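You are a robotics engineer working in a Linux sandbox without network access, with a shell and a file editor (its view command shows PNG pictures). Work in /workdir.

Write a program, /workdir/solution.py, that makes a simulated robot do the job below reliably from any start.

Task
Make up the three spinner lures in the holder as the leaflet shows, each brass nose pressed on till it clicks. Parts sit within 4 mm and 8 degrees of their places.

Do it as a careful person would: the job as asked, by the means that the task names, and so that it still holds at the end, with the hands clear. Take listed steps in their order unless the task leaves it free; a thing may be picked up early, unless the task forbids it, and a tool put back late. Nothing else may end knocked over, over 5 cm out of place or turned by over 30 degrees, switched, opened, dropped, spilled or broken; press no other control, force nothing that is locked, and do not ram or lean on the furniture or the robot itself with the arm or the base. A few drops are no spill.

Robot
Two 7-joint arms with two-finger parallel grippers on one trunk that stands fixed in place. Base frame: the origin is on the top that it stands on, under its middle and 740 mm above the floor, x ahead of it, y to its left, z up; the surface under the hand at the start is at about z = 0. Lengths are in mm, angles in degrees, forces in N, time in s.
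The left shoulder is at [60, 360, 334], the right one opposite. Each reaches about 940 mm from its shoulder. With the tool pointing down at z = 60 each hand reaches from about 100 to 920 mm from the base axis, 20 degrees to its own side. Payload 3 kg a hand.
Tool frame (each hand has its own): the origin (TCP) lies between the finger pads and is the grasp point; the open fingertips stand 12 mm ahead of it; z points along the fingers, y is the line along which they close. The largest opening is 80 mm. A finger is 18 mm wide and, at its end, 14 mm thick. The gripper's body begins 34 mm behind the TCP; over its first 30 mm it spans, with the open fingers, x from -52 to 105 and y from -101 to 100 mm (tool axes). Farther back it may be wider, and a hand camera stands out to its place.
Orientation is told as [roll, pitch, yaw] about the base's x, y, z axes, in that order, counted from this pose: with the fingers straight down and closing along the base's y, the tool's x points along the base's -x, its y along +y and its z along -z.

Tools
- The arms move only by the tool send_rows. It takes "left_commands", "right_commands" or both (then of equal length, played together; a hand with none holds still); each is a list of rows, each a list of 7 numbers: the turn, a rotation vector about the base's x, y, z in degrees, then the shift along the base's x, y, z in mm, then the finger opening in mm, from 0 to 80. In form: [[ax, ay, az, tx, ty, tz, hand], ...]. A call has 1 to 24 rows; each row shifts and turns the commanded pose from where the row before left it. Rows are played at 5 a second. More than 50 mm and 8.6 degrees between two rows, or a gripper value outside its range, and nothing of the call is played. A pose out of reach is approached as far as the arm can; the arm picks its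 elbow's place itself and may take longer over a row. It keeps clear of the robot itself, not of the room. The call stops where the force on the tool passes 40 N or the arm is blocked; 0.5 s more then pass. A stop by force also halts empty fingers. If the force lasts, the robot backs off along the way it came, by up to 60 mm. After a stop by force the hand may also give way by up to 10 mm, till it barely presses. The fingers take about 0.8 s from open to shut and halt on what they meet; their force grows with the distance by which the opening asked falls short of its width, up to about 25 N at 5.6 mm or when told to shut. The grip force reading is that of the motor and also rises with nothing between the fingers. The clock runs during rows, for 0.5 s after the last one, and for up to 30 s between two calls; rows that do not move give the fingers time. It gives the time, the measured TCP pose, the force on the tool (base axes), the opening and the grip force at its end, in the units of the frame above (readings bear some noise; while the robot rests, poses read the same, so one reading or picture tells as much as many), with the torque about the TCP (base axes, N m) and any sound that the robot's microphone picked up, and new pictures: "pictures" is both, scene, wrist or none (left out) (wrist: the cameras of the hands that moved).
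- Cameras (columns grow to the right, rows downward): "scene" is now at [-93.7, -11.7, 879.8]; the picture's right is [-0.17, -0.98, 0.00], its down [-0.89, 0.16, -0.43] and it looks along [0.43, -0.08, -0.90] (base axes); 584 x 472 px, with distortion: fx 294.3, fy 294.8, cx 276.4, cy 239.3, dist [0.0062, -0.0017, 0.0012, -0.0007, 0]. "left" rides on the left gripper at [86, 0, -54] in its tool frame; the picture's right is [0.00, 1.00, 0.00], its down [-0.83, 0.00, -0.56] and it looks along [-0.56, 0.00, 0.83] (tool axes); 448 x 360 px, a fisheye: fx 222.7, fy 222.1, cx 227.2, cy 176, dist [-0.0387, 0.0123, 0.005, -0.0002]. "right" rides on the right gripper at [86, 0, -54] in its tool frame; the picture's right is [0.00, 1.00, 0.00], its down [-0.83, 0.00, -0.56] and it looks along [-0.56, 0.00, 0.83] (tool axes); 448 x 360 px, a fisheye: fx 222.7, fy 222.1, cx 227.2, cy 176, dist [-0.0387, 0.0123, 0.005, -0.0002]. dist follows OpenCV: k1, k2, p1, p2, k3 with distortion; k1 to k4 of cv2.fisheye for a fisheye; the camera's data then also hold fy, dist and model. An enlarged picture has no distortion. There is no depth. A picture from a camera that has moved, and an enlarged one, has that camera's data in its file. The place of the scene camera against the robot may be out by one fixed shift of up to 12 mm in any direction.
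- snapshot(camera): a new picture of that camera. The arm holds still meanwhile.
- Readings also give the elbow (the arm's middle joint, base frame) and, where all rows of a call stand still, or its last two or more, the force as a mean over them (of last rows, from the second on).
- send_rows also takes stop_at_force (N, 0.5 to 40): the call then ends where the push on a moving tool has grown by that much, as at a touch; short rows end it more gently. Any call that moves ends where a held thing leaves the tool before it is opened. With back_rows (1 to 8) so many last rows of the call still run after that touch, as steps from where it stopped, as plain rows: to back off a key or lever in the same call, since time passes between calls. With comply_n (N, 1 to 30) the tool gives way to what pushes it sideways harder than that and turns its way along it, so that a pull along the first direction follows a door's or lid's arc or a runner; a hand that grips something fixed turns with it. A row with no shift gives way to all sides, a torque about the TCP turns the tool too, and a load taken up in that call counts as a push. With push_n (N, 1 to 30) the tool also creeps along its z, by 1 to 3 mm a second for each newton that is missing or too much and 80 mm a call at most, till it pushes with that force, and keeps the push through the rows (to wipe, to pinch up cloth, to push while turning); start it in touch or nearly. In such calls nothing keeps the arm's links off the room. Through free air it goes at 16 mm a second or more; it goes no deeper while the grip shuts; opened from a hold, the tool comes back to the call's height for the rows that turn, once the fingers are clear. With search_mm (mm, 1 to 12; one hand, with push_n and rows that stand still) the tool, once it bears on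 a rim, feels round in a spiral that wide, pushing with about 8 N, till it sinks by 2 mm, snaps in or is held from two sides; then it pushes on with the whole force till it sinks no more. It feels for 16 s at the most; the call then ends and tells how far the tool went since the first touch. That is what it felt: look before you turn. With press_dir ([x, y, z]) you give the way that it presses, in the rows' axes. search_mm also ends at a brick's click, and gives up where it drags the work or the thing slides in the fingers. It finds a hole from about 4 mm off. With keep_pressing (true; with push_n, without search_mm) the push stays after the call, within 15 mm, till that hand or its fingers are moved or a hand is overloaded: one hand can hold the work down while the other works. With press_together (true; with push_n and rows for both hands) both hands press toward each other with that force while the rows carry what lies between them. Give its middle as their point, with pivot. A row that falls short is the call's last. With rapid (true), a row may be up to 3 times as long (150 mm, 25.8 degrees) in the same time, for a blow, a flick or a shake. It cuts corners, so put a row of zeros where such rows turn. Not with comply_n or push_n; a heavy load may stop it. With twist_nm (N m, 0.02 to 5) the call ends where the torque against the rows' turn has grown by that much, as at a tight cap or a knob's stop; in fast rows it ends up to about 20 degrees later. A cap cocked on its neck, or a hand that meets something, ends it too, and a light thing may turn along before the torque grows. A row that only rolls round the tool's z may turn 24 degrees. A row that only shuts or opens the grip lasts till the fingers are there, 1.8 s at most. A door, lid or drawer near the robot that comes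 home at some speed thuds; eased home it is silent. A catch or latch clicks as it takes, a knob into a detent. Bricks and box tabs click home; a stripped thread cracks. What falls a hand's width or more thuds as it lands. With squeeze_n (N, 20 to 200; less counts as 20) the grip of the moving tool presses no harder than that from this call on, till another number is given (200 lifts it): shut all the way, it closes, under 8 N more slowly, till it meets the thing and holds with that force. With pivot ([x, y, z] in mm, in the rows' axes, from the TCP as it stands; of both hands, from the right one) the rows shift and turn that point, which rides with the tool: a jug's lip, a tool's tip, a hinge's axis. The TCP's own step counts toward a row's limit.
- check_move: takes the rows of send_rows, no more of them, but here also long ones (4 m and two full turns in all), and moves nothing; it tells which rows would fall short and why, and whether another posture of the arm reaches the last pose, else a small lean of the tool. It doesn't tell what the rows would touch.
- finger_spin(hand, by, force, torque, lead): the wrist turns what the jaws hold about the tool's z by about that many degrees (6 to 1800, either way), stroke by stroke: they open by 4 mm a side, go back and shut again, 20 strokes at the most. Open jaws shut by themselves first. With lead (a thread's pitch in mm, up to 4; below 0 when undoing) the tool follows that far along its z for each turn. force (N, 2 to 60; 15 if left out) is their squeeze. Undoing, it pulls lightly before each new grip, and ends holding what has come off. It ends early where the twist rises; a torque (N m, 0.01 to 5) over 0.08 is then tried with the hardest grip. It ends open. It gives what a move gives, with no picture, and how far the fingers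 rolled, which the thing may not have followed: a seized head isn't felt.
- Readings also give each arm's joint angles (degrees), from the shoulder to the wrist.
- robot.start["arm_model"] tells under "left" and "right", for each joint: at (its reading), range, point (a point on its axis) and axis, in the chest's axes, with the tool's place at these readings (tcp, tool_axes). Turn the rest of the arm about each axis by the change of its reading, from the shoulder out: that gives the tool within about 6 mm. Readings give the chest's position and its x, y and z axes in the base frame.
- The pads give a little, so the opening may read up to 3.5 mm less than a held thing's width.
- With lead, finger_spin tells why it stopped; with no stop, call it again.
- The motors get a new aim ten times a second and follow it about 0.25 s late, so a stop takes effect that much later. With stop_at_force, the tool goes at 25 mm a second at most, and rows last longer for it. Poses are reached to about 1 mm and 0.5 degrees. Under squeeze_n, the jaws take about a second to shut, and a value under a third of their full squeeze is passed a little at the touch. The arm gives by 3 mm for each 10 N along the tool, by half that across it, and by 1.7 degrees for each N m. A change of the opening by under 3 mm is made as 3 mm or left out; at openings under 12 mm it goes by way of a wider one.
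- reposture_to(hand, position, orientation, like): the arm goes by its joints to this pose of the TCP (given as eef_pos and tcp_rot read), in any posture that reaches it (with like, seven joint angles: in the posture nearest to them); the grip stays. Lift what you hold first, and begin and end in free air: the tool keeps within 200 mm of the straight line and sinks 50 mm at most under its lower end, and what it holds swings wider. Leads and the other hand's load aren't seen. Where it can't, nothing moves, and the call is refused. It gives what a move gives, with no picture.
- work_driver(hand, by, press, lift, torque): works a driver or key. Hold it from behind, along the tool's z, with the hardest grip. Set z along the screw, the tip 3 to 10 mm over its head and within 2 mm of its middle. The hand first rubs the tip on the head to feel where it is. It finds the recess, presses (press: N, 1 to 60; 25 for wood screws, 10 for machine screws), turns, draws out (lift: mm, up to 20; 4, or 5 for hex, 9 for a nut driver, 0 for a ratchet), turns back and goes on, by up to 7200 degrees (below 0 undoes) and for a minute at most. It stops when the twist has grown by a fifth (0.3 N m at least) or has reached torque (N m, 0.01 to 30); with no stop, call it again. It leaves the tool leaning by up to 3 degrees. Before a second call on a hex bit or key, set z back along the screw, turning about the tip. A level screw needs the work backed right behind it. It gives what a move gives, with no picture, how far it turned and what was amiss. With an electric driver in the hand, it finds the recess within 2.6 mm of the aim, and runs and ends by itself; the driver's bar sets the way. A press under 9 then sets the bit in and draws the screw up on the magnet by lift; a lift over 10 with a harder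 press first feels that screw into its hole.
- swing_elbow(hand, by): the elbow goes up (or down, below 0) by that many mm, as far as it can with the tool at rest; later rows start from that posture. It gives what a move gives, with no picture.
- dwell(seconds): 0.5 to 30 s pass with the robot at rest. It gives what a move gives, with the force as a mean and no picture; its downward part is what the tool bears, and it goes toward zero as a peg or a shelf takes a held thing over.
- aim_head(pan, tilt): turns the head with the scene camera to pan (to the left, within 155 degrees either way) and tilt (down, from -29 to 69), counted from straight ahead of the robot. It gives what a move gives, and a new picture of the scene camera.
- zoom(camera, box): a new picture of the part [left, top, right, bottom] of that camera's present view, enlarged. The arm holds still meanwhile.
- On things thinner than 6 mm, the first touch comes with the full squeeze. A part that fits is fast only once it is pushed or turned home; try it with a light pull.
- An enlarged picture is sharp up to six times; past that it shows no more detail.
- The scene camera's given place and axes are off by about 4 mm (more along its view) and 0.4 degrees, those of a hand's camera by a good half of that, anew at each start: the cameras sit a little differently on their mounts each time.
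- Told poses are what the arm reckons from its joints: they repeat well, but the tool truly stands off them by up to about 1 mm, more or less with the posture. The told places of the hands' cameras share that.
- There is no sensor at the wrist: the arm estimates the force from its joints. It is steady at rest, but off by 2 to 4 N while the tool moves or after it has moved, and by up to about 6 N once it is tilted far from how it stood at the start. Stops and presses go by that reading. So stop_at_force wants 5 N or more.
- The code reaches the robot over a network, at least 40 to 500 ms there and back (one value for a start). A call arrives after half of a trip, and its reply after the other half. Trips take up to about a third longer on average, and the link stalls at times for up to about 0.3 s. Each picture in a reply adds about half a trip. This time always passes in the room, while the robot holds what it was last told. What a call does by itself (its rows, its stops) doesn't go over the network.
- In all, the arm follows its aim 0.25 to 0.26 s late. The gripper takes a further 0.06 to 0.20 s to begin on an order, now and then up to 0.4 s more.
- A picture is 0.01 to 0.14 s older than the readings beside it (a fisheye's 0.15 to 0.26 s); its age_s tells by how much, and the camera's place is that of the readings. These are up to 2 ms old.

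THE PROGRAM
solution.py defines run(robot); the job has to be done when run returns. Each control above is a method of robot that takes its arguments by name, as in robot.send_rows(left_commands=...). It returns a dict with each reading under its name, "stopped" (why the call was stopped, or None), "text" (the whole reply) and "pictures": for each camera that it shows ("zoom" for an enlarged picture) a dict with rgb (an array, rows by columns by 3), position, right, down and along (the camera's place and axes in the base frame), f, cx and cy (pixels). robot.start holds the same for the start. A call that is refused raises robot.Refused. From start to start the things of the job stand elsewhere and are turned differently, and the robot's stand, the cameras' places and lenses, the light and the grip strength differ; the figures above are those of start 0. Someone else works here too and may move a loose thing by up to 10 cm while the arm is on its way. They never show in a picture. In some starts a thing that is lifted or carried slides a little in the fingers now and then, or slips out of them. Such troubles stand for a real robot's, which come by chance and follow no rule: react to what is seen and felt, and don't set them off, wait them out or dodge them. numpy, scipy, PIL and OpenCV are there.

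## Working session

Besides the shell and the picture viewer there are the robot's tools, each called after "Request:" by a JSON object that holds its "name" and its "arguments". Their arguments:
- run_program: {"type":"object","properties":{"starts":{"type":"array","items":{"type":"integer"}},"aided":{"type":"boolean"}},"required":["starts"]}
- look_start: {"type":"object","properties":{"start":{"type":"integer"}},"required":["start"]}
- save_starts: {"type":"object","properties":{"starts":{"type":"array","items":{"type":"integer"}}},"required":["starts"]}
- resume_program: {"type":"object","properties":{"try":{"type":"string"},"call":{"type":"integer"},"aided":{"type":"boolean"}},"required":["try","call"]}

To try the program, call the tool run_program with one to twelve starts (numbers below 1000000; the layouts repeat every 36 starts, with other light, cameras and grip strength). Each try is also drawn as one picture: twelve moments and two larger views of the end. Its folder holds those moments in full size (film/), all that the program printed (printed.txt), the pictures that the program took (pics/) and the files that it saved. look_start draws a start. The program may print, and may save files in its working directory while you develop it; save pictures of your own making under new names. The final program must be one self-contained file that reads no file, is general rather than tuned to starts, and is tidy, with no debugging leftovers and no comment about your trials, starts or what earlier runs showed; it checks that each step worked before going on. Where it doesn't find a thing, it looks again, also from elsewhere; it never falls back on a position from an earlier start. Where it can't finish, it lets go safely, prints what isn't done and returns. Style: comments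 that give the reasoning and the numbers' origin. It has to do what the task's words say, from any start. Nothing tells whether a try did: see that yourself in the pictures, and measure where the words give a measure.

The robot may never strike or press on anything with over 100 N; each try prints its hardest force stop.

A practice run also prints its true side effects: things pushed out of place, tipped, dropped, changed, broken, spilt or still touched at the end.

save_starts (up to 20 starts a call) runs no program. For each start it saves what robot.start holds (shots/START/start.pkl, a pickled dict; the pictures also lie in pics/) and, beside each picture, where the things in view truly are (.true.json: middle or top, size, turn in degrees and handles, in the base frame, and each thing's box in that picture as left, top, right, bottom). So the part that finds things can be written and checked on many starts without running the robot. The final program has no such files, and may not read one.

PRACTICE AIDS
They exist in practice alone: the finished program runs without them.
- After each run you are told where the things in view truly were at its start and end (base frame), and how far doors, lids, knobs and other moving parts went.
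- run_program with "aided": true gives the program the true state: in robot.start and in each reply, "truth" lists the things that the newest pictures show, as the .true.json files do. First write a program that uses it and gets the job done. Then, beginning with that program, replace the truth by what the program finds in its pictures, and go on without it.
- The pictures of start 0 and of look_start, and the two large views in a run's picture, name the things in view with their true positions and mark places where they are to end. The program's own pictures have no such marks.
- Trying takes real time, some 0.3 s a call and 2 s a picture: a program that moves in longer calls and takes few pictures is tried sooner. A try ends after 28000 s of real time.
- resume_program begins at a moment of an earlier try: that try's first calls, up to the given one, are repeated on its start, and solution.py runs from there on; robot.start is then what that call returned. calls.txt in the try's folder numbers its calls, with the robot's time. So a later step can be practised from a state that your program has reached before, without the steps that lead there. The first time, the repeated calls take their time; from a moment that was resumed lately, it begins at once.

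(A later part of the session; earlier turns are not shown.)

View /workdir/v/a.png

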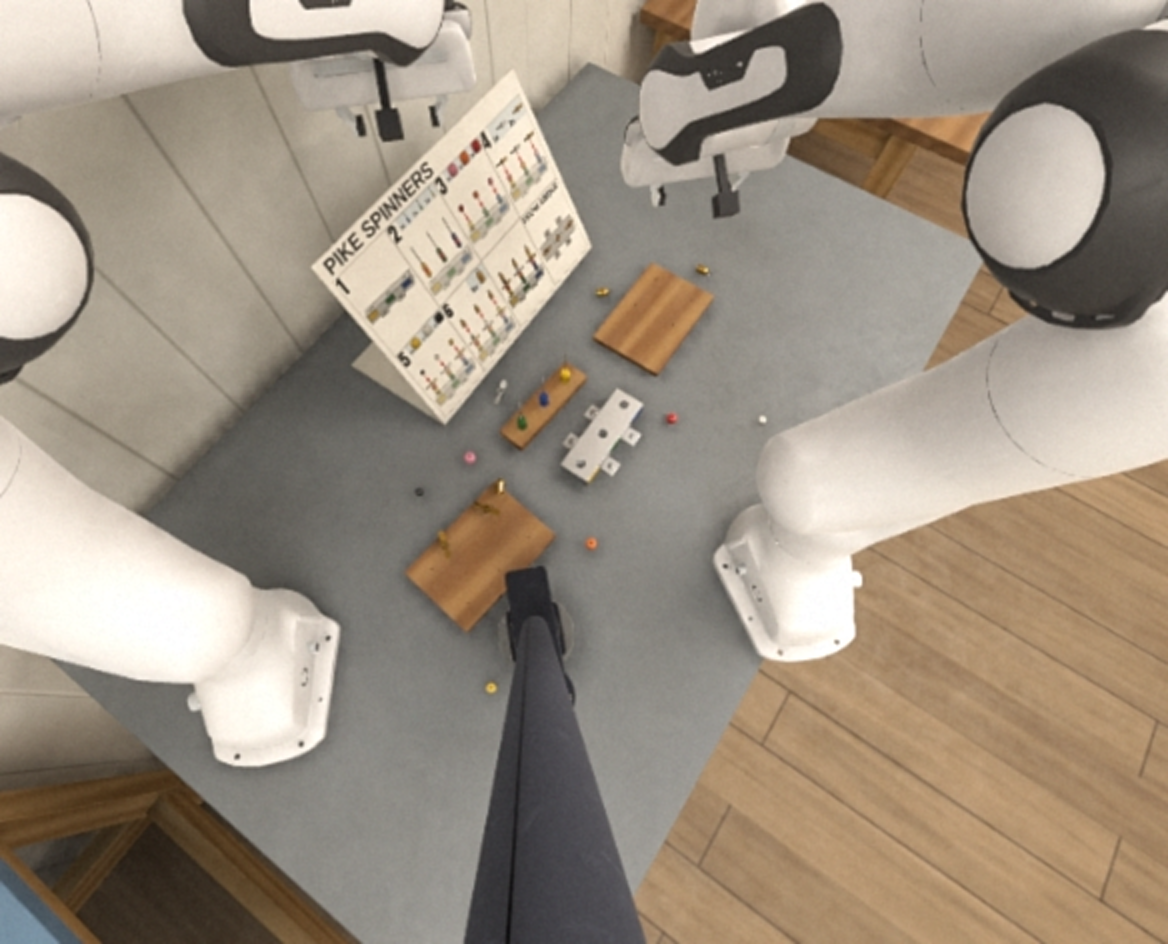

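View /workdir/v/m2.png

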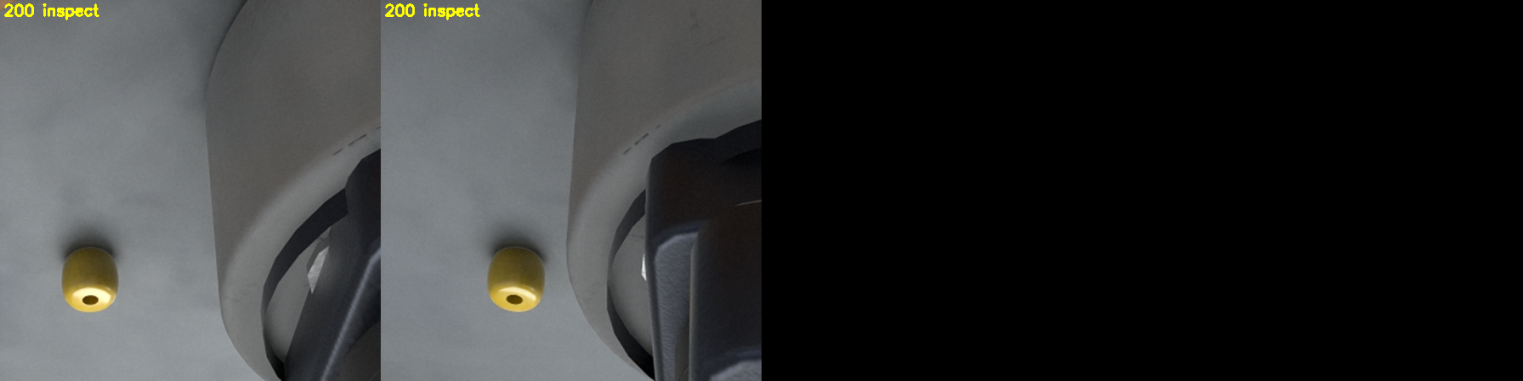

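```bash
cd /workdir && wc -l src/*.py && cat src/a_head.py src/f_things.py src/g_bench.py
```

```text
    36 src/a_head.py
    93 src/b_geom.py
   111 src/c_room.py
   287 src/d_arm.py
   231 src/e_fit.py
    65 src/f_things.py
   213 src/g_bench.py
   141 src/h_know.py
   337 src/i_scout.py
   325 src/j_plan.py
   539 src/k_job.py
  2378 total
"""Make up the three spinner lures in the holder, as the leaflet shows.

The head camera maps the bench. The hand cameras, set right on the holder's holes, then measure
each part by fitting its outline in two views. Every grip is planned against the map, for whichever
arm reaches it better, and every step is checked by feel, sight or sound before the next begins.

Lengths are in mm, angles in degrees, forces in N; places are in the robot's base frame.
"""
import heapq
import itertools
from contextlib import suppress
from dataclasses import dataclass, field, replace
from functools import cached_property
from typing import NamedTuple

import cv2
import numpy as np
from scipy.ndimage import map_coordinates
from scipy.optimize import least_squares, linear_sum_assignment
from scipy.spatial.transform import Rotation

UP = np.array([0.0, 0.0, 1.0])


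class Setback(Exception):
    """A step did not work out. The caller looks again and tries anew."""


class Slipped(Setback):
    """A part has left the fingers."""


class Hopeless(Setback):
    """Trying once more is unlikely to help."""


# ---------------------------------------------------------------------------------------------
# The things of the job. Their sizes were measured in close-up pictures of the hand cameras.
# ---------------------------------------------------------------------------------------------

def bore_rims(height):
    return [(circle(1.8, 0), -UP), (circle(1.8, height), UP)]


def bead(name, height, radii):
    half = list(zip(np.multiply([0, 0.07, 0.2, 0.5], height), radii))
    return Shape(name, [lathed(*half, *[(height - h, r) for h, r in half])], bore_rims(height))


def blade(way):
    outline, pitch = [(5, 2.6), (14, 4.8), (19.4, 4.0), (21.3, 1.9)], np.radians(36)
    return np.array([(way * along, way * side * half * np.cos(pitch) - way * skin * np.sin(pitch),
                      5 + side * half * np.sin(pitch) + skin * np.cos(pitch))
                     for along, half in outline for side in (-1, 1) for skin in (-0.4, 0.4)])


# A propeller's blades and a nose's eye lie along the x axis.
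EYE = lathed((-0.4, 3.15), (0.4, 3.15))[:, [0, 2, 1]] + 23.7 * UP
BIG_BEAD = bead("big bead", 14, [5.45, 6.85, 7.5, 7.8])
SMALL_BEAD = bead("small bead", 11, [4.8, 5.5, 6.05, 6.4])
PROPELLER = Shape("propeller", [lathed((0, 5), (0.4, 5.4), (9.6, 5.4), (10, 5)), blade(1), blade(-1)], bore_rims(10))
NOSE = Shape("nose", [lathed((0, 6.35), (14.1, 6.35), (18.1, 5.2), (20.8, 2.1)), EYE], [(circle(2.35, 0), -UP)])
BODY = Shape("body", [lathed((0, 4), (3.5, 6.9), (32, 6.9), (40, 5.2)), lathed((40, 1.05), (87.3, 1.05), (90, 0))])


def slab(name, length, width, height, rims=()):
    top = cuboid(length, width, height)[[1, 3, 7, 5, 1]]
    return Shape(name, [cuboid(length, width, height)], [(top, UP), *rims], spacing=2.0)


HOLDER_TOP, HOLE_PITCH, HOLE_RADIUS = 24.0, 60.0, 7.4
HOLE = Shape("hole", [], [(circle(HOLE_RADIUS, 0), UP)], spacing=1.0)
HOLES = Shape("holes", [], [(circle(HOLE_RADIUS, HOLDER_TOP, (k * HOLE_PITCH, 0)), UP) for k in (-1, 0, 1)], spacing=1.0)
HOLDER = slab("holder", 156, 48, HOLDER_TOP, HOLES.rims)
BOARD_TOP = 12.0
BOARD = slab("board", 184, 124, BOARD_TOP)
RACK = slab("rack", 160, 44, 18)
RACK_PITCH, RACK_FLOOR = 52.0, 4.0
LEVELS = np.array([0, RACK_FLOOR, BOARD_TOP, 18, HOLDER_TOP])  # of the tops that a part may rest on

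# The leaflet, step by step: the part, the height at which its underside comes to sit, and its
# colour for the holes with the yellow, the green and the blue mark.
MARKS = ("yellow", "green", "blue")
LEAFLET = [(BODY, 6.0, MARKS),
           (BIG_BEAD, 46.0, ("red", "orange", "pink")),
           (PROPELLER, 60.0, ("gold", "silver", "gold")),
           (SMALL_BEAD, 70.0, ("black", "white", "yellow")),
           (NOSE, 82.0, ("brass", "brass", "brass"))]
SEAT = {shape: seat for shape, seat, _ in LEAFLET}
PALETTE = {shape: colours for shape, _, colours in LEAFLET}
WIRE_TIP = SEAT[BODY] + 90

# Hue, saturation, and brightness over the surroundings', as the hand cameras see them.
TINTS = {"red": (1, 0.64, 1.2), "orange": (21, 0.64, 1.5), "pink": (-12, 0.35, 1.4),
         "gold": (39, 0.6, 1.15), "brass": (39, 0.6, 1.15), "silver": (30, 0.08, 1.3),
         "black": (30, 0.06, 0.45), "white": (30, 0.07, 1.5), "yellow": (46, 0.7, 1.5),
         "green": (115, 0.45, 0.6), "blue": (223, 0.54, 1.05)}
# A body's foot is sunk in its hole and its waist has black bands, so its colour is read above these.
PAINTED = {BODY: [lathed((27, 6.9), (40, 5.2))]}


# ---------------------------------------------------------------------------------------------
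# The bench
# ---------------------------------------------------------------------------------------------

def best_rectangle(image, length, width, yaws):
    """Column, row and turn of the rectangle (in pixels) that stands out most from its border."""
    reach = int(np.hypot(length, width) / 2) + 8
    x, y = np.meshgrid(*[np.arange(-reach, reach + 1.0)] * 2)
    best = []
    for yaw in yaws:
        edge = beside(block((0, 0), yaw, length, width, 0), np.dstack([x, y]))
        inner, border = edge < 0, (edge > 0) & (edge < 6)
        scores = cv2.filter2D(image, -1, (inner / inner.sum() - border / border.sum()).astype(np.float32))
        _, score, _, (column, row) = cv2.minMaxLoc(scores)
        best.append((score, column, row, yaw))
    return max(best)


def paint(image, colours):
    """1 where the image has one of the bodies' colours."""
    hue, saturation, _ = cv2.split(cv2.cvtColor(np.float32(image), cv2.COLOR_RGB2HSV))
    # Yellow lies 18 degrees of hue from the wood; nothing comes near green or blue.
    return np.float32(np.any([(np.abs(hue - TINTS[colour][0]) < (9 if colour == "yellow" else 30))
                              & (saturation > TINTS[colour][1] / 2) for colour in colours], axis=0))


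def shadow(obstacle, eye, z):
    """Points that span what an obstacle hides from a camera, on the level z."""
    x, y, cos, sin, half_length, half_width, top, rounding, bottom = obstacle
    corners = cuboid(2 * half_length, 2 * half_width, top - bottom) @ [[cos, sin, 0], [-sin, cos, 0], [0, 0, 1]]
    corners = (corners[:, None] + circle(rounding + 2, bottom, (x, y), sides=12)).reshape(-1, 3)
    corners[:, 2] = np.minimum(corners[:, 2], 0.7 * eye[2])
    return eye + (corners - eye) * (eye[2] - z) / (eye[2] - corners[:, 2:])


class Bench:
    """Where the large things stand. `inward` points at the wall, `along` runs beside it."""

    def __init__(self, robot):
        self.robot = robot
        # The robot stands on the bench at 45 degrees to the wall, its head turned to the work.
        self.side = 1 if robot.start["head pan, tilt"][0] < 0 else -1
        self.inward, self.along = heading(45 * self.side), heading(-45 * self.side)
        self.camera_error = np.zeros(6)
        self.tiles, self.boards, self.holder, self.rack, self.leaflet = [], [], None, None, None

    def spot(self, inward, along, z=0.0):
        return np.multiply.outer(inward, self.inward) + np.multiply.outer(along, self.along) + z * UP

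    def photograph(self):
        """Cover the reach of both arms with enlarged pictures of the head camera."""
        whole = Picture(self.robot.aim_head(pan=-30 * self.side, tilt=62)["pictures"]["scene"])
        boxes = [whole.box_round(self.spot(inward, along), 175) for inward in (-20, 260) for along in (20, 280, 540, 800)]
        self.tiles = [Picture(self.robot.zoom(camera="scene", box=box)["pictures"]["zoom"]) for box in boxes]

    @property
    def pictures(self):
        return [tile.corrected(self.camera_error) for tile in self.tiles]

    def uncorrected(self, place):
        """Where something that is seen at the place would be seen without the camera's correction."""
        raw, picture = self.tiles[0], self.pictures[0]
        return raw.eye + raw.axes @ picture.axes.T @ (place - picture.eye)

    def top_view(self, pictures, pitch, z, obstacles=()):
        """The pictures joined into a view from above, with the grey of the bench as 1 in each colour.

        Returns the view, where it is known, and the places of its pixels. What the obstacles hide
        is left out.
        """
        points = self.spot(*np.meshgrid(np.arange(-240, 500, pitch), np.arange(-130, 980, pitch), indexing="ij"), z)
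        view, known = np.ones(points.shape, np.float32), np.zeros(points.shape[:2], bool)
        for picture in pictures:
            colours, inside = picture.sample(points)
            colours, inside = colours + np.float32(8), inside.astype(np.uint8)
            for obstacle in obstacles:
                hidden = (shadow(obstacle, picture.eye, z) - points[0, 0]) @ np.c_[self.along, self.inward] / pitch
                cv2.fillConvexPoly(inside, cv2.convexHull(np.round(hidden).astype(np.int32)), 0)
            shared, new = (inside > 0) & known, (inside > 0) & ~known
            if new.any():
                # Each picture has an exposure of its own.
                ratios = view[shared] / colours[shared] if shared.sum() > 100 else 1 / colours[new]
                view[new] = colours[new] * np.median(ratios, axis=0)
                known |= new
        if known.any():
            view[known] /= np.median(view[known], axis=0)
        return view, known, points

    def map(self):
        """Find the leaflet, the holder, the two boards and the rack."""
        pitch = 2.0
        view, _, points = self.top_view(self.pictures, pitch, 6)
        inward = points @ self.inward
        light = cv2.blur(view.min(axis=2), (3, 3))
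        wood = (view[..., 0] > 1.5 * view[..., 2]).astype(np.float32)

        count, labels, stats, _ = cv2.connectedComponentsWithStats(((light > 1.3) & (inward > 200)).astype(np.uint8))
        paper = labels == 1 + np.argmax(stats[1:, cv2.CC_STAT_AREA]) if count > 1 else labels < 0
        if paper.sum() * pitch ** 2 < 8000:
            raise Setback("the leaflet is not to be seen")
        # Its foot is the longest side of its outline that faces the robot.
        hull = cv2.approxPolyDP(cv2.convexHull(cv2.findNonZero(paper.astype(np.uint8))), 2, True)[:, 0]
        sides = [(a, b) for a, b in zip(hull, np.roll(hull, -1, axis=0)) if b[0] > a[0]]
        a, b = (points[row, column] for column, row in max(sides, key=lambda ends: ends[1][0] - ends[0][0]))
        self.leaflet = at_height((a + b) / 2, 0), unit(b - a)
        behind = (points - self.leaflet[0]) @ self.behind_leaflet > -6

        def find(shape, image, yaws):
            length, width, _ = np.ptp(shape.points, axis=0)
            score, column, row, yaw = best_rectangle(image, length / pitch, width / pitch, yaws)
            if score < 0.15:
                raise Setback(f"the {shape.name} is not to be seen")
            direction = np.cos(np.radians(yaw)) * self.along + np.sin(np.radians(yaw)) * self.inward
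            fit = self.measure(Fit(shape, at_height(points[row, column], 0), turn(yaw_of(direction) * UP)))
            image[beside(self.outline(fit), points) < 4] = image.min()
            return fit

        if self.holder is None:
            self.holder = find(HOLDER, np.where(behind | (inward < -40), 1, np.clip(light, 1, 1.6)), range(-6, 7, 3))
        wood[behind] = 0
        self.boards = [find(BOARD, wood, range(-90, 90, 3)) for _ in range(2)]
        self.rack = find(RACK, wood, range(-90, 90, 3))

    def measure(self, guess):
        """Fit a thing that stands flat on the bench in the head camera's pictures."""
        pictures = sorted(self.pictures, key=lambda p: np.abs(p.project(guess.middle) - np.array(p.rgb.shape[1::-1]) / 2).max())[:2]
        guesses = [replace(guess, axes=turn(yaw * UP) @ guess.axes) for yaw in (-3, -1.5, 0, 1.5, 3)]
        return refine(scan(guesses, pictures, lattice(18, 1), blur=1.5)[0], pictures, (3, 3, 0), (0, 0, 2))

    @property
    def behind_leaflet(self):
        return self.side * np.cross(UP, self.leaflet[1])

    @staticmethod
    def outline(fit):
        return block(fit.place, yaw_of(fit.axes[:, 0]), *np.ptp(fit.shape.points, axis=0))

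    def ground(self, place):
        return BOARD_TOP * any(beside(self.outline(board), place) < 0 for board in self.boards)

    def robot_parts(self):
        """The wall, the foot of the head's mast with the bar that overhangs it, and the arms' bases."""
        return [block(self.spot(1050, 0), yaw_of(self.inward), 1000, 4000, 2000),
                post((0, 0), 49.5, 80), block((-15, 0), 0, 160, 42, 105, 6, bottom=76), block((-160, 0), 0, 240, 140, 130),
                post((60, 360), 95, 420), post((60, -360), 95, 420)]

    def tall_things(self):
        """All that stands up from the bench, but for the boards."""
        if self.leaflet is None:
            # Not mapped yet: keep above the leaflet's height everywhere.
            return self.robot_parts() + [block(self.spot(250, 450), yaw_of(self.along), 1000, 700, 270)]
        things = self.robot_parts() + [self.outline(self.holder), self.outline(self.rack)]
        yaw = yaw_of(self.holder.axes[:, 0])
        for x in (-30, 30):
            # The holder's four lugs, with their bolts.
            things.append(block(self.holder.place + x * self.holder.axes[:, 0], yaw, 24, 92, 4))
            things += [post(self.holder.place + self.holder.axes @ [x, y, 0], 5, 6.5) for y in (-35, 35)]
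        return things + self.tent()

    def tent(self):
        """The leaflet is a tent 420 wide, 193 deep and 265 high."""
        foot, direction = self.leaflet
        return [block(foot + 96 * self.behind_leaflet, yaw_of(direction), 430, 197 - z * 193 / 265, z + 26.5)
                for z in np.arange(0, 265, 26.5)]

    def obstacles(self):
        # The mast itself hides none of the bench from the head, which sits behind it.
        things = self.tall_things() + [post((0, 0), 22, 1200)]
        for board in self.boards:
            things.append(self.outline(board))
            things += [post(board.place + board.axes @ [x, y, 0], 2, 18) for x in (-62, 0, 62) for y in (-36, 36)]
        return things

    def patches(self, pictures, colours):
        """Places where any of the colours covers as much as half a body does, the largest first."""
        pitch = 2.0
        view, known, points = self.top_view(pictures, pitch, 20, self.robot_parts() + self.tent())
        strength = cv2.GaussianBlur(paint(view, colours) * known, (0, 0), 8 / pitch)
        peaks = (strength == cv2.dilate(strength, np.ones((21, 21)))) & (strength > 0.25)
        return points[peaks][np.argsort(-strength[peaks])]

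    def blobs(self, pictures, standing):
        """Places where something the size of a part stands out, with its strength, the plainest first.

        `standing` holds further obstacles that are to be left out of the pictures.
        """
        pitch = 1.5
        view, known, points = self.top_view(pictures, pitch, 8, self.tall_things() + standing)
        tone = np.log(cv2.GaussianBlur(view, (0, 0), 0.5))
        # What is hidden is taken for bare bench, as bright as the bench near by.
        bare = (known & (np.abs(tone[..., 0] - tone[..., 2]) < 0.15)).astype(np.float32)
        near = cv2.blur(tone * bare[..., None], (61, 61)) / (cv2.blur(bare, (61, 61))[..., None] + 1e-3)
        tone = np.where(known[..., None], tone, near)
        # Channels: brightness, and two of hue, which no shadow changes.
        tone = cv2.transform(tone, np.array([[0.6, 0.6, 0.6], [1.4, 0, -1.4], [0.8, -1.6, 0.8]]))
        # A part differs from what lies round it in every direction; the edge of a board does not.
        yaws = [*range(0, 360, 20), *(yaw_of(board.axes[:, 0]) + k for board in self.boards for k in (0, 90, 180, 270))]
        contrast = np.full(known.shape, 0.6, np.float32)
        for yaw in yaws:
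            differences = []
            for distance in (17, 30):
                column, row = distance / pitch * heading(yaw) @ np.c_[self.along, self.inward]
                step = tone - cv2.warpAffine(tone, np.float32([[1, 0, -column], [0, 1, -row]]), known.shape[::-1],
                                             borderMode=cv2.BORDER_REPLICATE)
                # Shadows take away up to about a quarter of the light.
                step[..., 0] = np.maximum(np.maximum(step[..., 0], 0), -0.7 * step[..., 0] - 0.25)
                differences.append(np.sqrt(cv2.transform(step ** 2, np.ones((1, 3)))))
            contrast = np.minimum(contrast, np.maximum(*differences))
        strength = cv2.GaussianBlur(np.maximum(contrast - 0.07, 0) * known, (0, 0), 4.5 / pitch)
        peaks = (strength == cv2.dilate(strength, np.ones((11, 11)))) & (strength > 0.05)
        return sorted(zip(strength[peaks], points[peaks]), key=lambda peak: -peak[0])
```

```bash
cd /workdir && cat src/h_know.py src/i_scout.py
```

```text
# ---------------------------------------------------------------------------------------------
# Telling the parts apart
# ---------------------------------------------------------------------------------------------

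SURE = 0.55  # a part that is there bears out 0.6 to 0.9 of its outline, clutter up to 0.45


def attitudes(shape, leaning):
    """Axes in which the shape rests on a flat top or, if `leaning`, against an edge as well."""
    # Each entry: roll about the shape's x, pitch about its y, and the yaws worth telling apart.
    if shape is PROPELLER:
        flat = [(0, 0, range(0, 180, 10)), (90, 0, range(0, 180, 10))]
        more = [(roll, pitch, range(0, 180, 10)) for roll, pitch in ((30, 0), (-30, 0))]
        more += [(roll, 18, range(0, 360, 10)) for roll in (0, 45, 90, 135)]
    elif shape is NOSE:
        flat = [(0, 0, range(0, 180, 15)), (0, 90, range(0, 360, 12))]
        more = [(0, pitch, range(0, 360, 12)) for pitch in (22, 45, 68, 112)]
    elif shape is BODY:
        flat = [(0, 0, [0])] + [(0, pitch, range(0, 360, 8)) for pitch in (30, 60, 90)]
        more = [(0, pitch, range(4, 360, 8)) for pitch in range(10, 120, 10)]
    else:
        flat = [(0, 0, [0]), (0, 90, range(0, 180, 20))]
        more = [(0, pitch, range(0, 360, 30)) for pitch in (22, 45, 68)]
    return [turn(yaw * UP) @ turn([0, pitch, 0]) @ turn([roll, 0, 0])
            for roll, pitch, yaws in flat + (more if leaning else []) for yaw in yaws]


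def recognise(pictures, place, shapes, obstacles, reach):
    """The best fit of any of the shapes with its middle within `reach` of the place, or None."""
    hidden = covered_by(obstacles, place)

    def guesses(shape, middle, leaning):
        return [Fit(shape, middle - axes @ shape.middle, axes) for axes in attitudes(shape, leaning)]

    fits = []
    for shape in shapes:
        # A part's middle may be anywhere from 5 above the bench to 7 above the holder, a body's to 20.
        middle, shifts = at_height(place, 17), lattice(reach, 1.2, range(-12, 29 if shape is BODY else 16, 3))
        shifts = shifts[~np.any([thing.holds(middle + shifts, -1) for thing in obstacles], axis=0)]
        for picture in pictures if shape is BODY else ():
            # Any straight edge bears out much of a body's outline, so its middle has to be on paint.
            painted = cv2.GaussianBlur(paint(picture.rgb, MARKS), (0, 0), 4 * picture.pixels_per_mm(place))
            shifts = shifts[map_coordinates(painted, picture.project(middle + shifts).T[::-1], order=0) > 0.4]
        rough = scan(guesses(shape, middle, False), pictures, shifts, 1.2) if len(shifts) else []
        if rough and rough[0].share > 0.2:
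            close = scan(guesses(shape, rough[0].middle, True), pictures, lattice(4, 0.8, range(-4, 5, 2)))
            upright = [guess for guess in (rough if shape is BODY else close[3:]) if guess.tilt < 1][:1]
            close = [refine(guess, pictures, (2, 2, 2), (12, 12, 12), hidden=hidden) for guess in close[:3] + upright]
            # A bead looks much the same from all sides; in doubt it stands as beads mostly do.
            fits.append(max(close, key=lambda fit: fit.share + 0.04 * (fit.tilt < 8)))
    # A straight edge can pass for a lying nose, but that nose would lie half inside something.
    fits = [fit for fit in fits if fit.share > SURE and fit.length > 30
            and not any(thing.holds(fit.middle, 2) for thing in obstacles)]
    if not fits:
        return None
    fit = max(fits, key=lambda fit: fit.evidence)
    if fit.shape not in (NOSE, BODY) and fit.tilt > 90:
        fit = fit.turned(180 * fit.axes[:, 0])  # beads and propellers are alike at both ends
    return coloured(settled(fit), pictures)


def find_standing(guesses, pictures, hidden, reach, heights=(0,), sway=1):
    """A thing that stands like a guess, give or take `sway` degrees, within `reach` and at one of the heights; or None."""
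    rough = scan(guesses, pictures, lattice(reach, 0.8, heights), hidden=hidden)[0]
    fit = refine(rough, pictures, (2, 2, min(np.ptp(heights), 2)), (sway, sway, 5), hidden=hidden)
    return coloured(fit, pictures) if fit.share > SURE and fit.length > 15 else None


def find_hole(place, pictures):
    """The rim of the holder's hole that lies within 4 mm of the place, or None."""
    hole = refine(scan([Fit(HOLE, place, np.eye(3))], pictures, lattice(4, 0.5))[0], pictures, (2, 2, 0), (0, 0, 0))
    return hole if hole.share > 0.6 else None


def settled(fit):
    """A fit that is all but upright or lying is exactly so, and rests on the nearest top."""
    for pitch in (0, 90):
        # The outline of a bead tells its tilt only to some 10 degrees.
        if abs(fit.tilt - pitch) < {BODY: 6, NOSE: 8}.get(fit.shape, 14):
            fit = fit.turned((fit.tilt - pitch) * unit(np.cross(fit.axes[:, 2], UP)))
    gaps = fit.points[:, 2].min() - LEVELS
    gap = gaps[np.abs(gaps).argmin()]
    return replace(fit, place=fit.place - gap * UP) if abs(gap) < 2.5 else fit


def tint_mismatch(rgb, surroundings, colour):
    """The squared distance from a colour, in units of what light and camera make it vary by."""
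    rgb = np.asarray(rgb) + 4.0
    chroma = rgb / rgb.max() @ np.exp(2j * np.pi / 3 * np.arange(3))
    hue, saturation, brightness = TINTS[colour]
    return (saturation * abs(chroma) * (2 * np.sin((np.angle(chroma) - np.radians(hue)) / 2) / 0.07) ** 2
            + ((abs(chroma) - saturation) / 0.1) ** 2
            + (np.log(rgb.max() / (np.max(surroundings) + 4.0) / brightness) / 0.3) ** 2)


def coloured(fit, pictures):
    inner, outer = [], []
    for picture in pictures:
        mask = np.zeros(picture.rgb.shape[:2], np.uint8)
        for solid in PAINTED.get(fit.shape, fit.shape.solids):
            pixels = picture.project(fit.place + solid @ fit.axes.T)
            cv2.fillConvexPoly(mask, cv2.convexHull(np.round(pixels).astype(np.int32)), 1)
        inner.append(picture.rgb[cv2.erode(mask, np.ones((5, 5))) > 0])
        outer.append(picture.rgb[mask == 0])
    grey = [[128, 128, 128]]  # stands in where the part lies outside the pictures
    inner, outer = (np.median(np.vstack([*pixels, grey]), axis=0) for pixels in (inner, outer))
    return replace(fit, mismatch={colour: tint_mismatch(inner, outer, colour) for colour in PALETTE[fit.shape]})


def footprints(fit):
    """Obstacles that stand for a part."""
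    if fit.shape is BODY and fit.tilt < 20:
        # As thick as the body all the way up: a thin wire would pass between the hand's balls.
        wire = 90 * fit.axes[:, 2]
        return [block(fit.place + wire / 2, yaw_of(wire), np.hypot(*wire[:2]), 0, fit.points[:, 2].max(), 7.5)]
    things = []
    for points in [fit.place + solid @ fit.axes.T for solid in fit.shape.solids] if fit.shape is BODY else [fit.points]:
        middle, (length, width), yaw = cv2.minAreaRect(points[:, :2].astype(np.float32))
        rounding = 0.4 * min(length, width)
        things.append(block(middle, yaw, length - 2 * rounding, width - 2 * rounding, points[:, 2].max(), rounding, points[:, 2].min()))
    return things


def camera_error(sightings, spread, slack, places, guess=(), views=0):
    """Solve for a camera's error (see Picture.corrected) from where things showed in its pictures.

    `sightings` holds (number of the view, picture, key, apparent place). places(unknowns) gives
    the true places by their keys, and `guess` starts those unknowns off. The error is expected to
    be as large as `spread`, and each of the `views` to be out by `slack` on its own.
    """
    def misfit(values):
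        error, unknowns, shifts = np.split(values, [6, 6 + len(guess)])
        true, shifts = places(unknowns), shifts.reshape(-1, 3)
        misses = [(picture.corrected(error).project(true[key] + shifts[view]) - picture.project(apparent))
                  / picture.pixels_per_mm(apparent) for view, picture, key, apparent in sightings]
        return np.r_[error / spread, shifts.ravel() / slack, np.ravel(misses) / (slack / 3)]

    values = least_squares(misfit, np.r_[np.zeros(6), guess, np.zeros(3 * views)], loss="soft_l1", f_scale=2.0).x
    return values[:6], values[6:6 + len(guess)]


# ---------------------------------------------------------------------------------------------
# Keeping track of where everything is
# ---------------------------------------------------------------------------------------------

@dataclass(eq=False)
class Lure:
    mark: int                                  # index into MARKS
    hole: np.ndarray                           # the middle of its rim
    parts: dict = field(default_factory=dict)  # what sits on it so far, by shape
    clicked: bool = False
    doubtful: bool = False                     # whether a part may have got onto it unseen
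    trouble: str = ""                          # why the work on it was given up

    def has(self, shape):
        return shape in self.parts and (self.clicked or shape is not NOSE)


class Scout:
    """Knows the bench and the parts on it, and takes the arms there. One arm is out at a time."""

    def __init__(self, robot):
        self.bench = Bench(robot)
        near, far = ("right", "left")[::self.bench.side]
        # Parked like this, the arms are out of each other's way and of the head camera's view.
        self.arms = [Arm(robot, far, [32, -42, 0, 135, 0, 87, 0], self.bench.spot(130, 290, 250)),
                     Arm(robot, near, [-60, -10, 0, 125, 0, 65, 0], self.bench.spot(130, 560, 250))]
        self.active = None
        self.parts, self.lures = [], []
        self.unsure = []     # obstacles for bodies that may stand about unmeasured
        self.blanks = []     # places where a close look found nothing
        self.clues = []      # places near which a part has gone missing
        self.sightings = []  # (place by a hand camera, place by the uncorrected head camera)

    def placed(self):
        return [fit for lure in self.lures for fit in lure.parts.values()]

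    def obstacles(self, arm=None, without=()):
        """All that is known to stand about and, for an arm, all else that it must keep clear of."""
        things = self.bench.obstacles()
        things += [thing for fit in self.parts + self.placed() if fit not in without for thing in footprints(fit)]
        if arm:
            other, = set(self.arms) - {arm}
            things += [*self.unsure, post(other.base, 100, 750), post(other.home_place, 120, 900)]
        return things

    def park(self):
        if self.active:
            self.active.travel(self.obstacles(self.active), self.active.home)
            self.active = None

    def go(self, poses, load=()):
        """Bring an arm above the cheapest of the poses that it finds a way to, and return that."""
        poses = [pose for pose in poses if np.isfinite(pose.cost)]
        for _ in range(min(len(poses), 6)):
            pose = min(poses, key=lambda pose: pose.price)
            if pose.arm is not self.active:
                self.park()
                self.active = pose.arm
            try:
                pose.arm.travel(self.obstacles(pose.arm), pose.posture, load)
                return pose
            except Slipped:
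                raise
            except Setback:
                pose.shun()
                poses.remove(pose)
                if "force" in (pose.arm.stopped or ""):
                    # Something that is not on the map stands here, and the next way may meet it too.
                    pose.arm.move(pose.arm.place + 60 * UP, step=10)
                    raise
        raise Setback("no arm finds a way there")

    def viewpoints(self, arm, place, yaws, tilts, distances, spread, subject=None):
        """Poses that aim the hand camera at the place, dearer the more of it is hidden from them."""
        grid = np.array(list(itertools.product(yaws, tilts, distances)), float)
        axes = np.array([tool_axes(yaw, tilt) for yaw, tilt, _ in grid])
        poses = arm.rate(self.obstacles(arm), place - axes[:, :, 2] * grid[:, 2:], axes, arm.gap,
                         shifts=[(0, y, 8) for y in np.linspace(-spread - 6, spread + 6, 5)])
        hidden, ring = covered_by(self.obstacles(without=[subject]), place), place + circle(9, 3, sides=6)[:6]
        for pose, (_, tilt, distance) in zip(poses, grid):
            if np.isfinite(pose.cost):
                eyes = [pose.place + pose.axes @ (arm.mount[0] + [0, side * spread, 0]) for side in (-1, 1)]
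                pose.cost += 0.4 * distance + 0.2 * abs(tilt) + sum(60 * hidden(ring, eye).mean() for eye in eyes)
                pose.cost += 0.04 * np.abs(pose.posture - arm.posture).sum()
        return poses

    def glance(self, place, reach, subject=None, like=None):
        """Two close pictures of a place, and the pose they were taken from.

        An arm's error changes with its posture, so what is to be gripped in the pose `like` is
        best measured from one much like it.
        """
        yaws = np.arange(0, 360, 30) + (yaw_of(like.axes[:, 1]) if like else 0)
        distances = (125, 175) if reach > 60 else (55, 85, 125, 175)  # from nearer, the fingers hide part of a wide field
        poses = [pose for arm in self.arms
                 for pose in self.viewpoints(arm, place, yaws, (-30, -15, 0, 15, 30, 45), distances, 28, subject)]
        for pose in poses if like else ():
            pose.cost += 0.25 * np.abs(pose.posture - like.posture).sum() if pose.arm is like.arm else 120
        pose = self.go(poses)
        try:
            return pose.arm.look_twice(place, reach, 28), pose
        except Setback:
            pose.shun()
            raise

    def set_up(self):
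        """Map the bench, set the cameras right on the holder and read its marks."""
        bench = self.bench
        if not bench.tiles:
            for arm in self.arms:
                arm.move(at_height(arm.place, max(arm.place[2], 400)), step=45)
                arm.set_fingers(30)
                arm.travel(bench.obstacles(), arm.home)
        self.park()
        bench.photograph()
        bench.map()
        self.unsure = [block(bench.rack.place, yaw_of(bench.rack.axes[:, 0]), 2 * RACK_PITCH, 0, WIRE_TIP, 20)]
        apparent = bench.uncorrected(at_height(bench.holder.place, HOLDER_TOP))
        pictures = [picture for arm in self.arms[::-1] for picture in self.calibrate(arm)]
        self.sightings = [(at_height(bench.holder.place, HOLDER_TOP), apparent)]
        self.correct_head()
        self.read_marks(pictures)

    def calibrate(self, arm):
        """Find a hand camera's error, and the holder's place, from views of the holes from all round."""
        holder, pictures, sightings = self.bench.holder, [], []
        middle, arm.camera_error = at_height(holder.place, HOLDER_TOP), np.zeros(6)
        for yaw in yaw_of(self.bench.inward) + np.arange(0, 360, 60):
            try:
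                self.go(self.viewpoints(arm, middle, yaw + np.array([-15, 0, 15]), (-25, -12, 0, 15, 30), (60, 90), 0))
            except Setback:
                continue
            pictures.append(arm.look(middle, 85))
            guesses = [Fit(HOLES, holder.place, turn(change * UP) @ holder.axes) for change in (-1.5, 0, 1.5)]
            row = scan(guesses, pictures[-1:], lattice(24, 1), blur=1.2)[0]
            for k in (-1, 0, 1):
                hole = find_hole(row.place + row.axes @ [k * HOLE_PITCH, 0, HOLDER_TOP], pictures[-1:])
                if hole:
                    sightings.append((len(pictures) - 1, pictures[-1], k, hole.place))
        if len(sightings) < 7:
            raise Setback(f"the {arm.side} camera does not see the holder's holes")

        def holes(pose):
            return {k: at_height(pose, HOLDER_TOP) + k * HOLE_PITCH * heading(pose[2]) for k in (-1, 0, 1)}

        # The mounts are out by some 2.5 mm and 0.25 degrees, the arm by 0.35 mm from view to view.
        arm.camera_error, pose = camera_error(sightings, np.repeat([2.5, 0.25], 3), 0.35, holes,
                                              [*holder.place[:2], yaw_of(holder.axes[:, 0])], len(pictures))
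        self.bench.holder = Fit(HOLDER, at_height(pose, 0), turn(pose[2] * UP))
        return [picture.corrected(arm.camera_error) for picture in pictures]

    def correct_head(self):
        """Set the head camera right by what the hand cameras have measured, and map the bench anew."""
        places = [place for place, _ in self.sightings]
        sightings = [(index, self.bench.tiles[0], index, apparent) for index, (_, apparent) in enumerate(self.sightings)]
        self.bench.camera_error, _ = camera_error(sightings, np.repeat([8, 0.4], 3), 1.2, lambda _: places, views=len(places))
        self.bench.map()

    def read_marks(self, pictures):
        """Each hole has a coloured mark below it, on the holder's front."""
        holder, mismatch = self.bench.holder, np.zeros((3, 3))
        holes = [holder.place + holder.axes @ [k * HOLE_PITCH, 0, HOLDER_TOP] for k in (-1, 0, 1)]
        front = -np.sign(holder.axes[:, 1] @ self.bench.inward) * holder.axes[:, 1]
        patch = 24 * front + np.array([[holder.axes @ [x, 0, z] for x in (-6, 0, 6)] for z in (-14, -12, -10)])
        for picture, (column, hole) in itertools.product(pictures, enumerate(holes)):
            colours, inside = picture.sample(hole + patch)
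            if inside.all() and unit(picture.eye - hole - patch[1, 1]) @ front > 0.2:
                rgb, surroundings = (np.median(pixels, axis=(0, 1)) for pixels in (colours, picture.rgb))
                mismatch[:, column] += [tint_mismatch(rgb, surroundings, colour) for colour in MARKS]
        if not mismatch.all():
            raise Setback("the holder's marks are not to be seen")
        self.lures = [Lure(mark, holes[column]) for mark, column in zip(*linear_sum_assignment(mismatch))]

    def inspect(self, place, shapes, subject=None, like=None, reach=14):
        """Look closely at a place, and list what is found within `reach` in place of `subject`.

        With no shapes given, the place is the foot of a standing body.
        """
        obstacles = self.obstacles(without=[subject])
        if shapes:
            # Only its wire tells which way round a body lies.
            pictures, pose = self.glance(place, reach + (60 if BODY in shapes else 22), subject, like)
            fit = recognise(pictures, place, shapes, obstacles, reach)
        else:
            pictures, pose = self.glance(place + 45 * UP, 55, subject, like)
            hidden = covered_by([self.bench.outline(self.bench.rack)], place)
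            # The rack's holes are wide enough for a body to lean by 15 degrees.
            leans = [np.zeros(3)] + [lean * heading(yaw) for lean in (9, 14) for yaw in range(0, 360, 15)]
            guesses = [Fit(BODY, place, turn(lean)) for lean in leans] + [subject] * bool(subject)
            fit = find_standing(guesses, pictures, hidden, reach, sway=2)
            fit = fit and settled(fit)
        if fit is None:
            pose.shun()  # so that a second look comes from elsewhere
        self.parts = [part for part in self.parts if part is not subject
                      and not (fit and level_distance(part.middle, fit.middle) < 8)] + [fit] * bool(fit)
        self.count_bodies()
        return fit

    def remeasure(self, part, like=None):
        standing = part.shape is BODY and part.tilt < 20
        fit = self.inspect(*((part.place, []) if standing else (part.middle, [part.shape])), part, like)
        if fit is None:
            if standing:
                self.unsure.append(post(part.place, 30, WIRE_TIP))
            self.clues.append(part.middle)
            raise Setback(f"the {part.shape.name} is no longer where it was")
        return fit

    def lose(self, shape, place):
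        """Note that a part has got away at the place. A body may land upright, even on the holder."""
        self.clues.append(place)
        if shape is BODY:
            self.unsure.append(post(place, 100, HOLDER_TOP + 95))

    def lacking(self, shape):
        """The lures that still wait for such a part."""
        return [lure for lure in self.lures if shape not in lure.parts]

    def missing(self):
        return [shape for shape in SEAT if sum(part.shape is shape for part in self.parts) < len(self.lacking(shape))]

    def count_bodies(self):
        if BODY not in self.missing():
            self.unsure = []

    def take_stock(self):
        """Measure the bodies in the rack, then whatever stands out in the head camera's pictures."""
        rack = self.bench.rack
        slots = [rack.place + rack.axes @ [k * RACK_PITCH, 0, RACK_FLOOR] for k in (-1, 0, 1)]
        slots = [slot for slot in slots if all(level_distance(slot, part.place) > 12 for part in self.parts)]
        self.unsure += [post(slot, 25, WIRE_TIP) for slot in slots if BODY in self.missing()]
        for slot in slots:
            if BODY in self.missing():
                self.inspect(slot, [])
        self.follow(self.bench.pictures)

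    def follow_colours(self, pictures):
        """A body outside the rack is too large and too streaky for a blob, but its colour gives it away."""
        known = [part.colour for part in self.parts if part.shape is BODY]
        colours = [MARKS[lure.mark] for lure in self.lacking(BODY) if MARKS[lure.mark] not in known]
        others = [part for part in self.parts if part.shape is not BODY]
        for place in self.bench.patches(pictures, colours)[:3] if BODY in self.missing() else ():
            if BODY in self.missing() and all(level_distance(place, part.middle) > 12 for part in others):
                with suppress(Setback):
                    self.inspect(place, [BODY], reach=26)

    def follow(self, pictures, from_head=True):
        """Inspect the blobs in the pictures that no known part explains, until nothing is missing."""
        self.follow_colours(pictures)
        standing = [thing for fit in self.parts + self.placed() if fit.points[:, 2].max() > 45 for thing in footprints(fit)]
        leads = [(strength - 0.2 * sum(level_distance(place, blank) < 10 for blank in self.blanks), place)
                 for strength, place in self.bench.blobs(pictures, standing)]
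        # Blobs over 0.3 are parts, and are taken in one pass along the bench; weaker ones may be.
        for strength, place in sorted(leads, key=lambda lead: (-min(lead[0], 0.3), lead[1] @ self.bench.along)):
            if strength < 0 or self.missing() in ([], [BODY]):
                break
            if any(beside(thing, place) < 6 for part in self.parts for thing in footprints(part)):
                continue
            try:
                fit = self.inspect(place, [shape for shape in SEAT if shape is not BODY])
            except Setback:
                fit = None
            if fit is None:
                self.blanks.append(place)
            elif from_head:
                self.sightings.append((fit.middle, self.bench.uncorrected(place)))

    def survey(self):
        self.park()
        self.bench.photograph()
        self.bench.map()
        self.take_stock()

    def sweep(self, places):
        """Search round the places with the hand cameras, which see what is hidden from the head."""
        for place in places:
            if not self.missing():
                break
            with suppress(Setback):
                pose = self.go([pose for arm in self.arms for pose in
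                                self.viewpoints(arm, at_height(place, 8), range(0, 360, 45), (-25, 0, 20, 40), (200,), 0)])
                self.follow([pose.arm.look(at_height(place, 8), 135)], from_head=False)

    def search_near(self):
        clues, self.clues = self.clues, []
        self.sweep(clues[::-1])

    def search_hiding_places(self):
        """Look under the mast's bar and behind the holder and the rack, then on top of these two."""
        stands = self.bench.holder, self.bench.rack
        self.sweep([(58, 0), (0, -65 * self.bench.side)] + [stand.place + y * stand.axes[:, 1] for stand in stands for y in (-33, 33)])
        for stand, x in itertools.product(stands, (-60, -20, 20, 60)):
            if self.missing():
                with suppress(Setback):
                    self.inspect(stand.place + stand.axes @ [x, 0, 26], self.missing(), reach=28)

    def search_everywhere(self):
        self.sweep([self.bench.spot(inward, along) for along in (400, 200, 600, 0, 800) for inward in (100, -100, 300)])

    def search(self, wanting):
        """Look further and further afield for as long as wanting() holds."""
        for stage in (self.search_near, self.survey, self.search_hiding_places, self.search_everywhere):
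            if wanting():
                stage()

    def retrieve(self):
        """Find what has just gone missing, before a hand meets it unawares."""
        if self.clues:
            self.search(self.missing)

    def choices(self, shape, lure):
        """The known parts of that shape that have the lure's colour, the one seen last first."""
        wanted = [PALETTE[shape][other.mark] for other in self.lacking(shape)]
        parts = [part for part in self.parts[::-1] if part.shape is shape]
        mismatch = np.reshape([part.mismatch[colour] for part in parts for colour in wanted], (len(parts), len(wanted)))
        colours = [part.colour for part in parts]
        if len(parts) >= len(wanted):
            # In a full set, the best sharing out is safer than one part's own best match.
            for row, column in zip(*linear_sum_assignment(mismatch)):
                colours[row] = wanted[column] if mismatch[row, column] < 20 else colours[row]
        return [part for part, colour in zip(parts, colours) if colour == PALETTE[shape][lure.mark]]

    def find(self, shape, lure):
        """The part of that shape for the lure. It is searched for if need be."""
        def wanting():
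            return not self.choices(shape, lure)

        for part in [part for part in self.parts if part.shape is shape and shape not in self.missing()]:
            if wanting():
                self.remeasure(part)  # its colour may have been misread
        self.search(lambda: self.unsure or wanting())
        self.unsure = []
        if wanting():
            raise Hopeless(f"the {PALETTE[shape][lure.mark]} {shape.name} is nowhere to be seen")
        return self.choices(shape, lure)[0]
```

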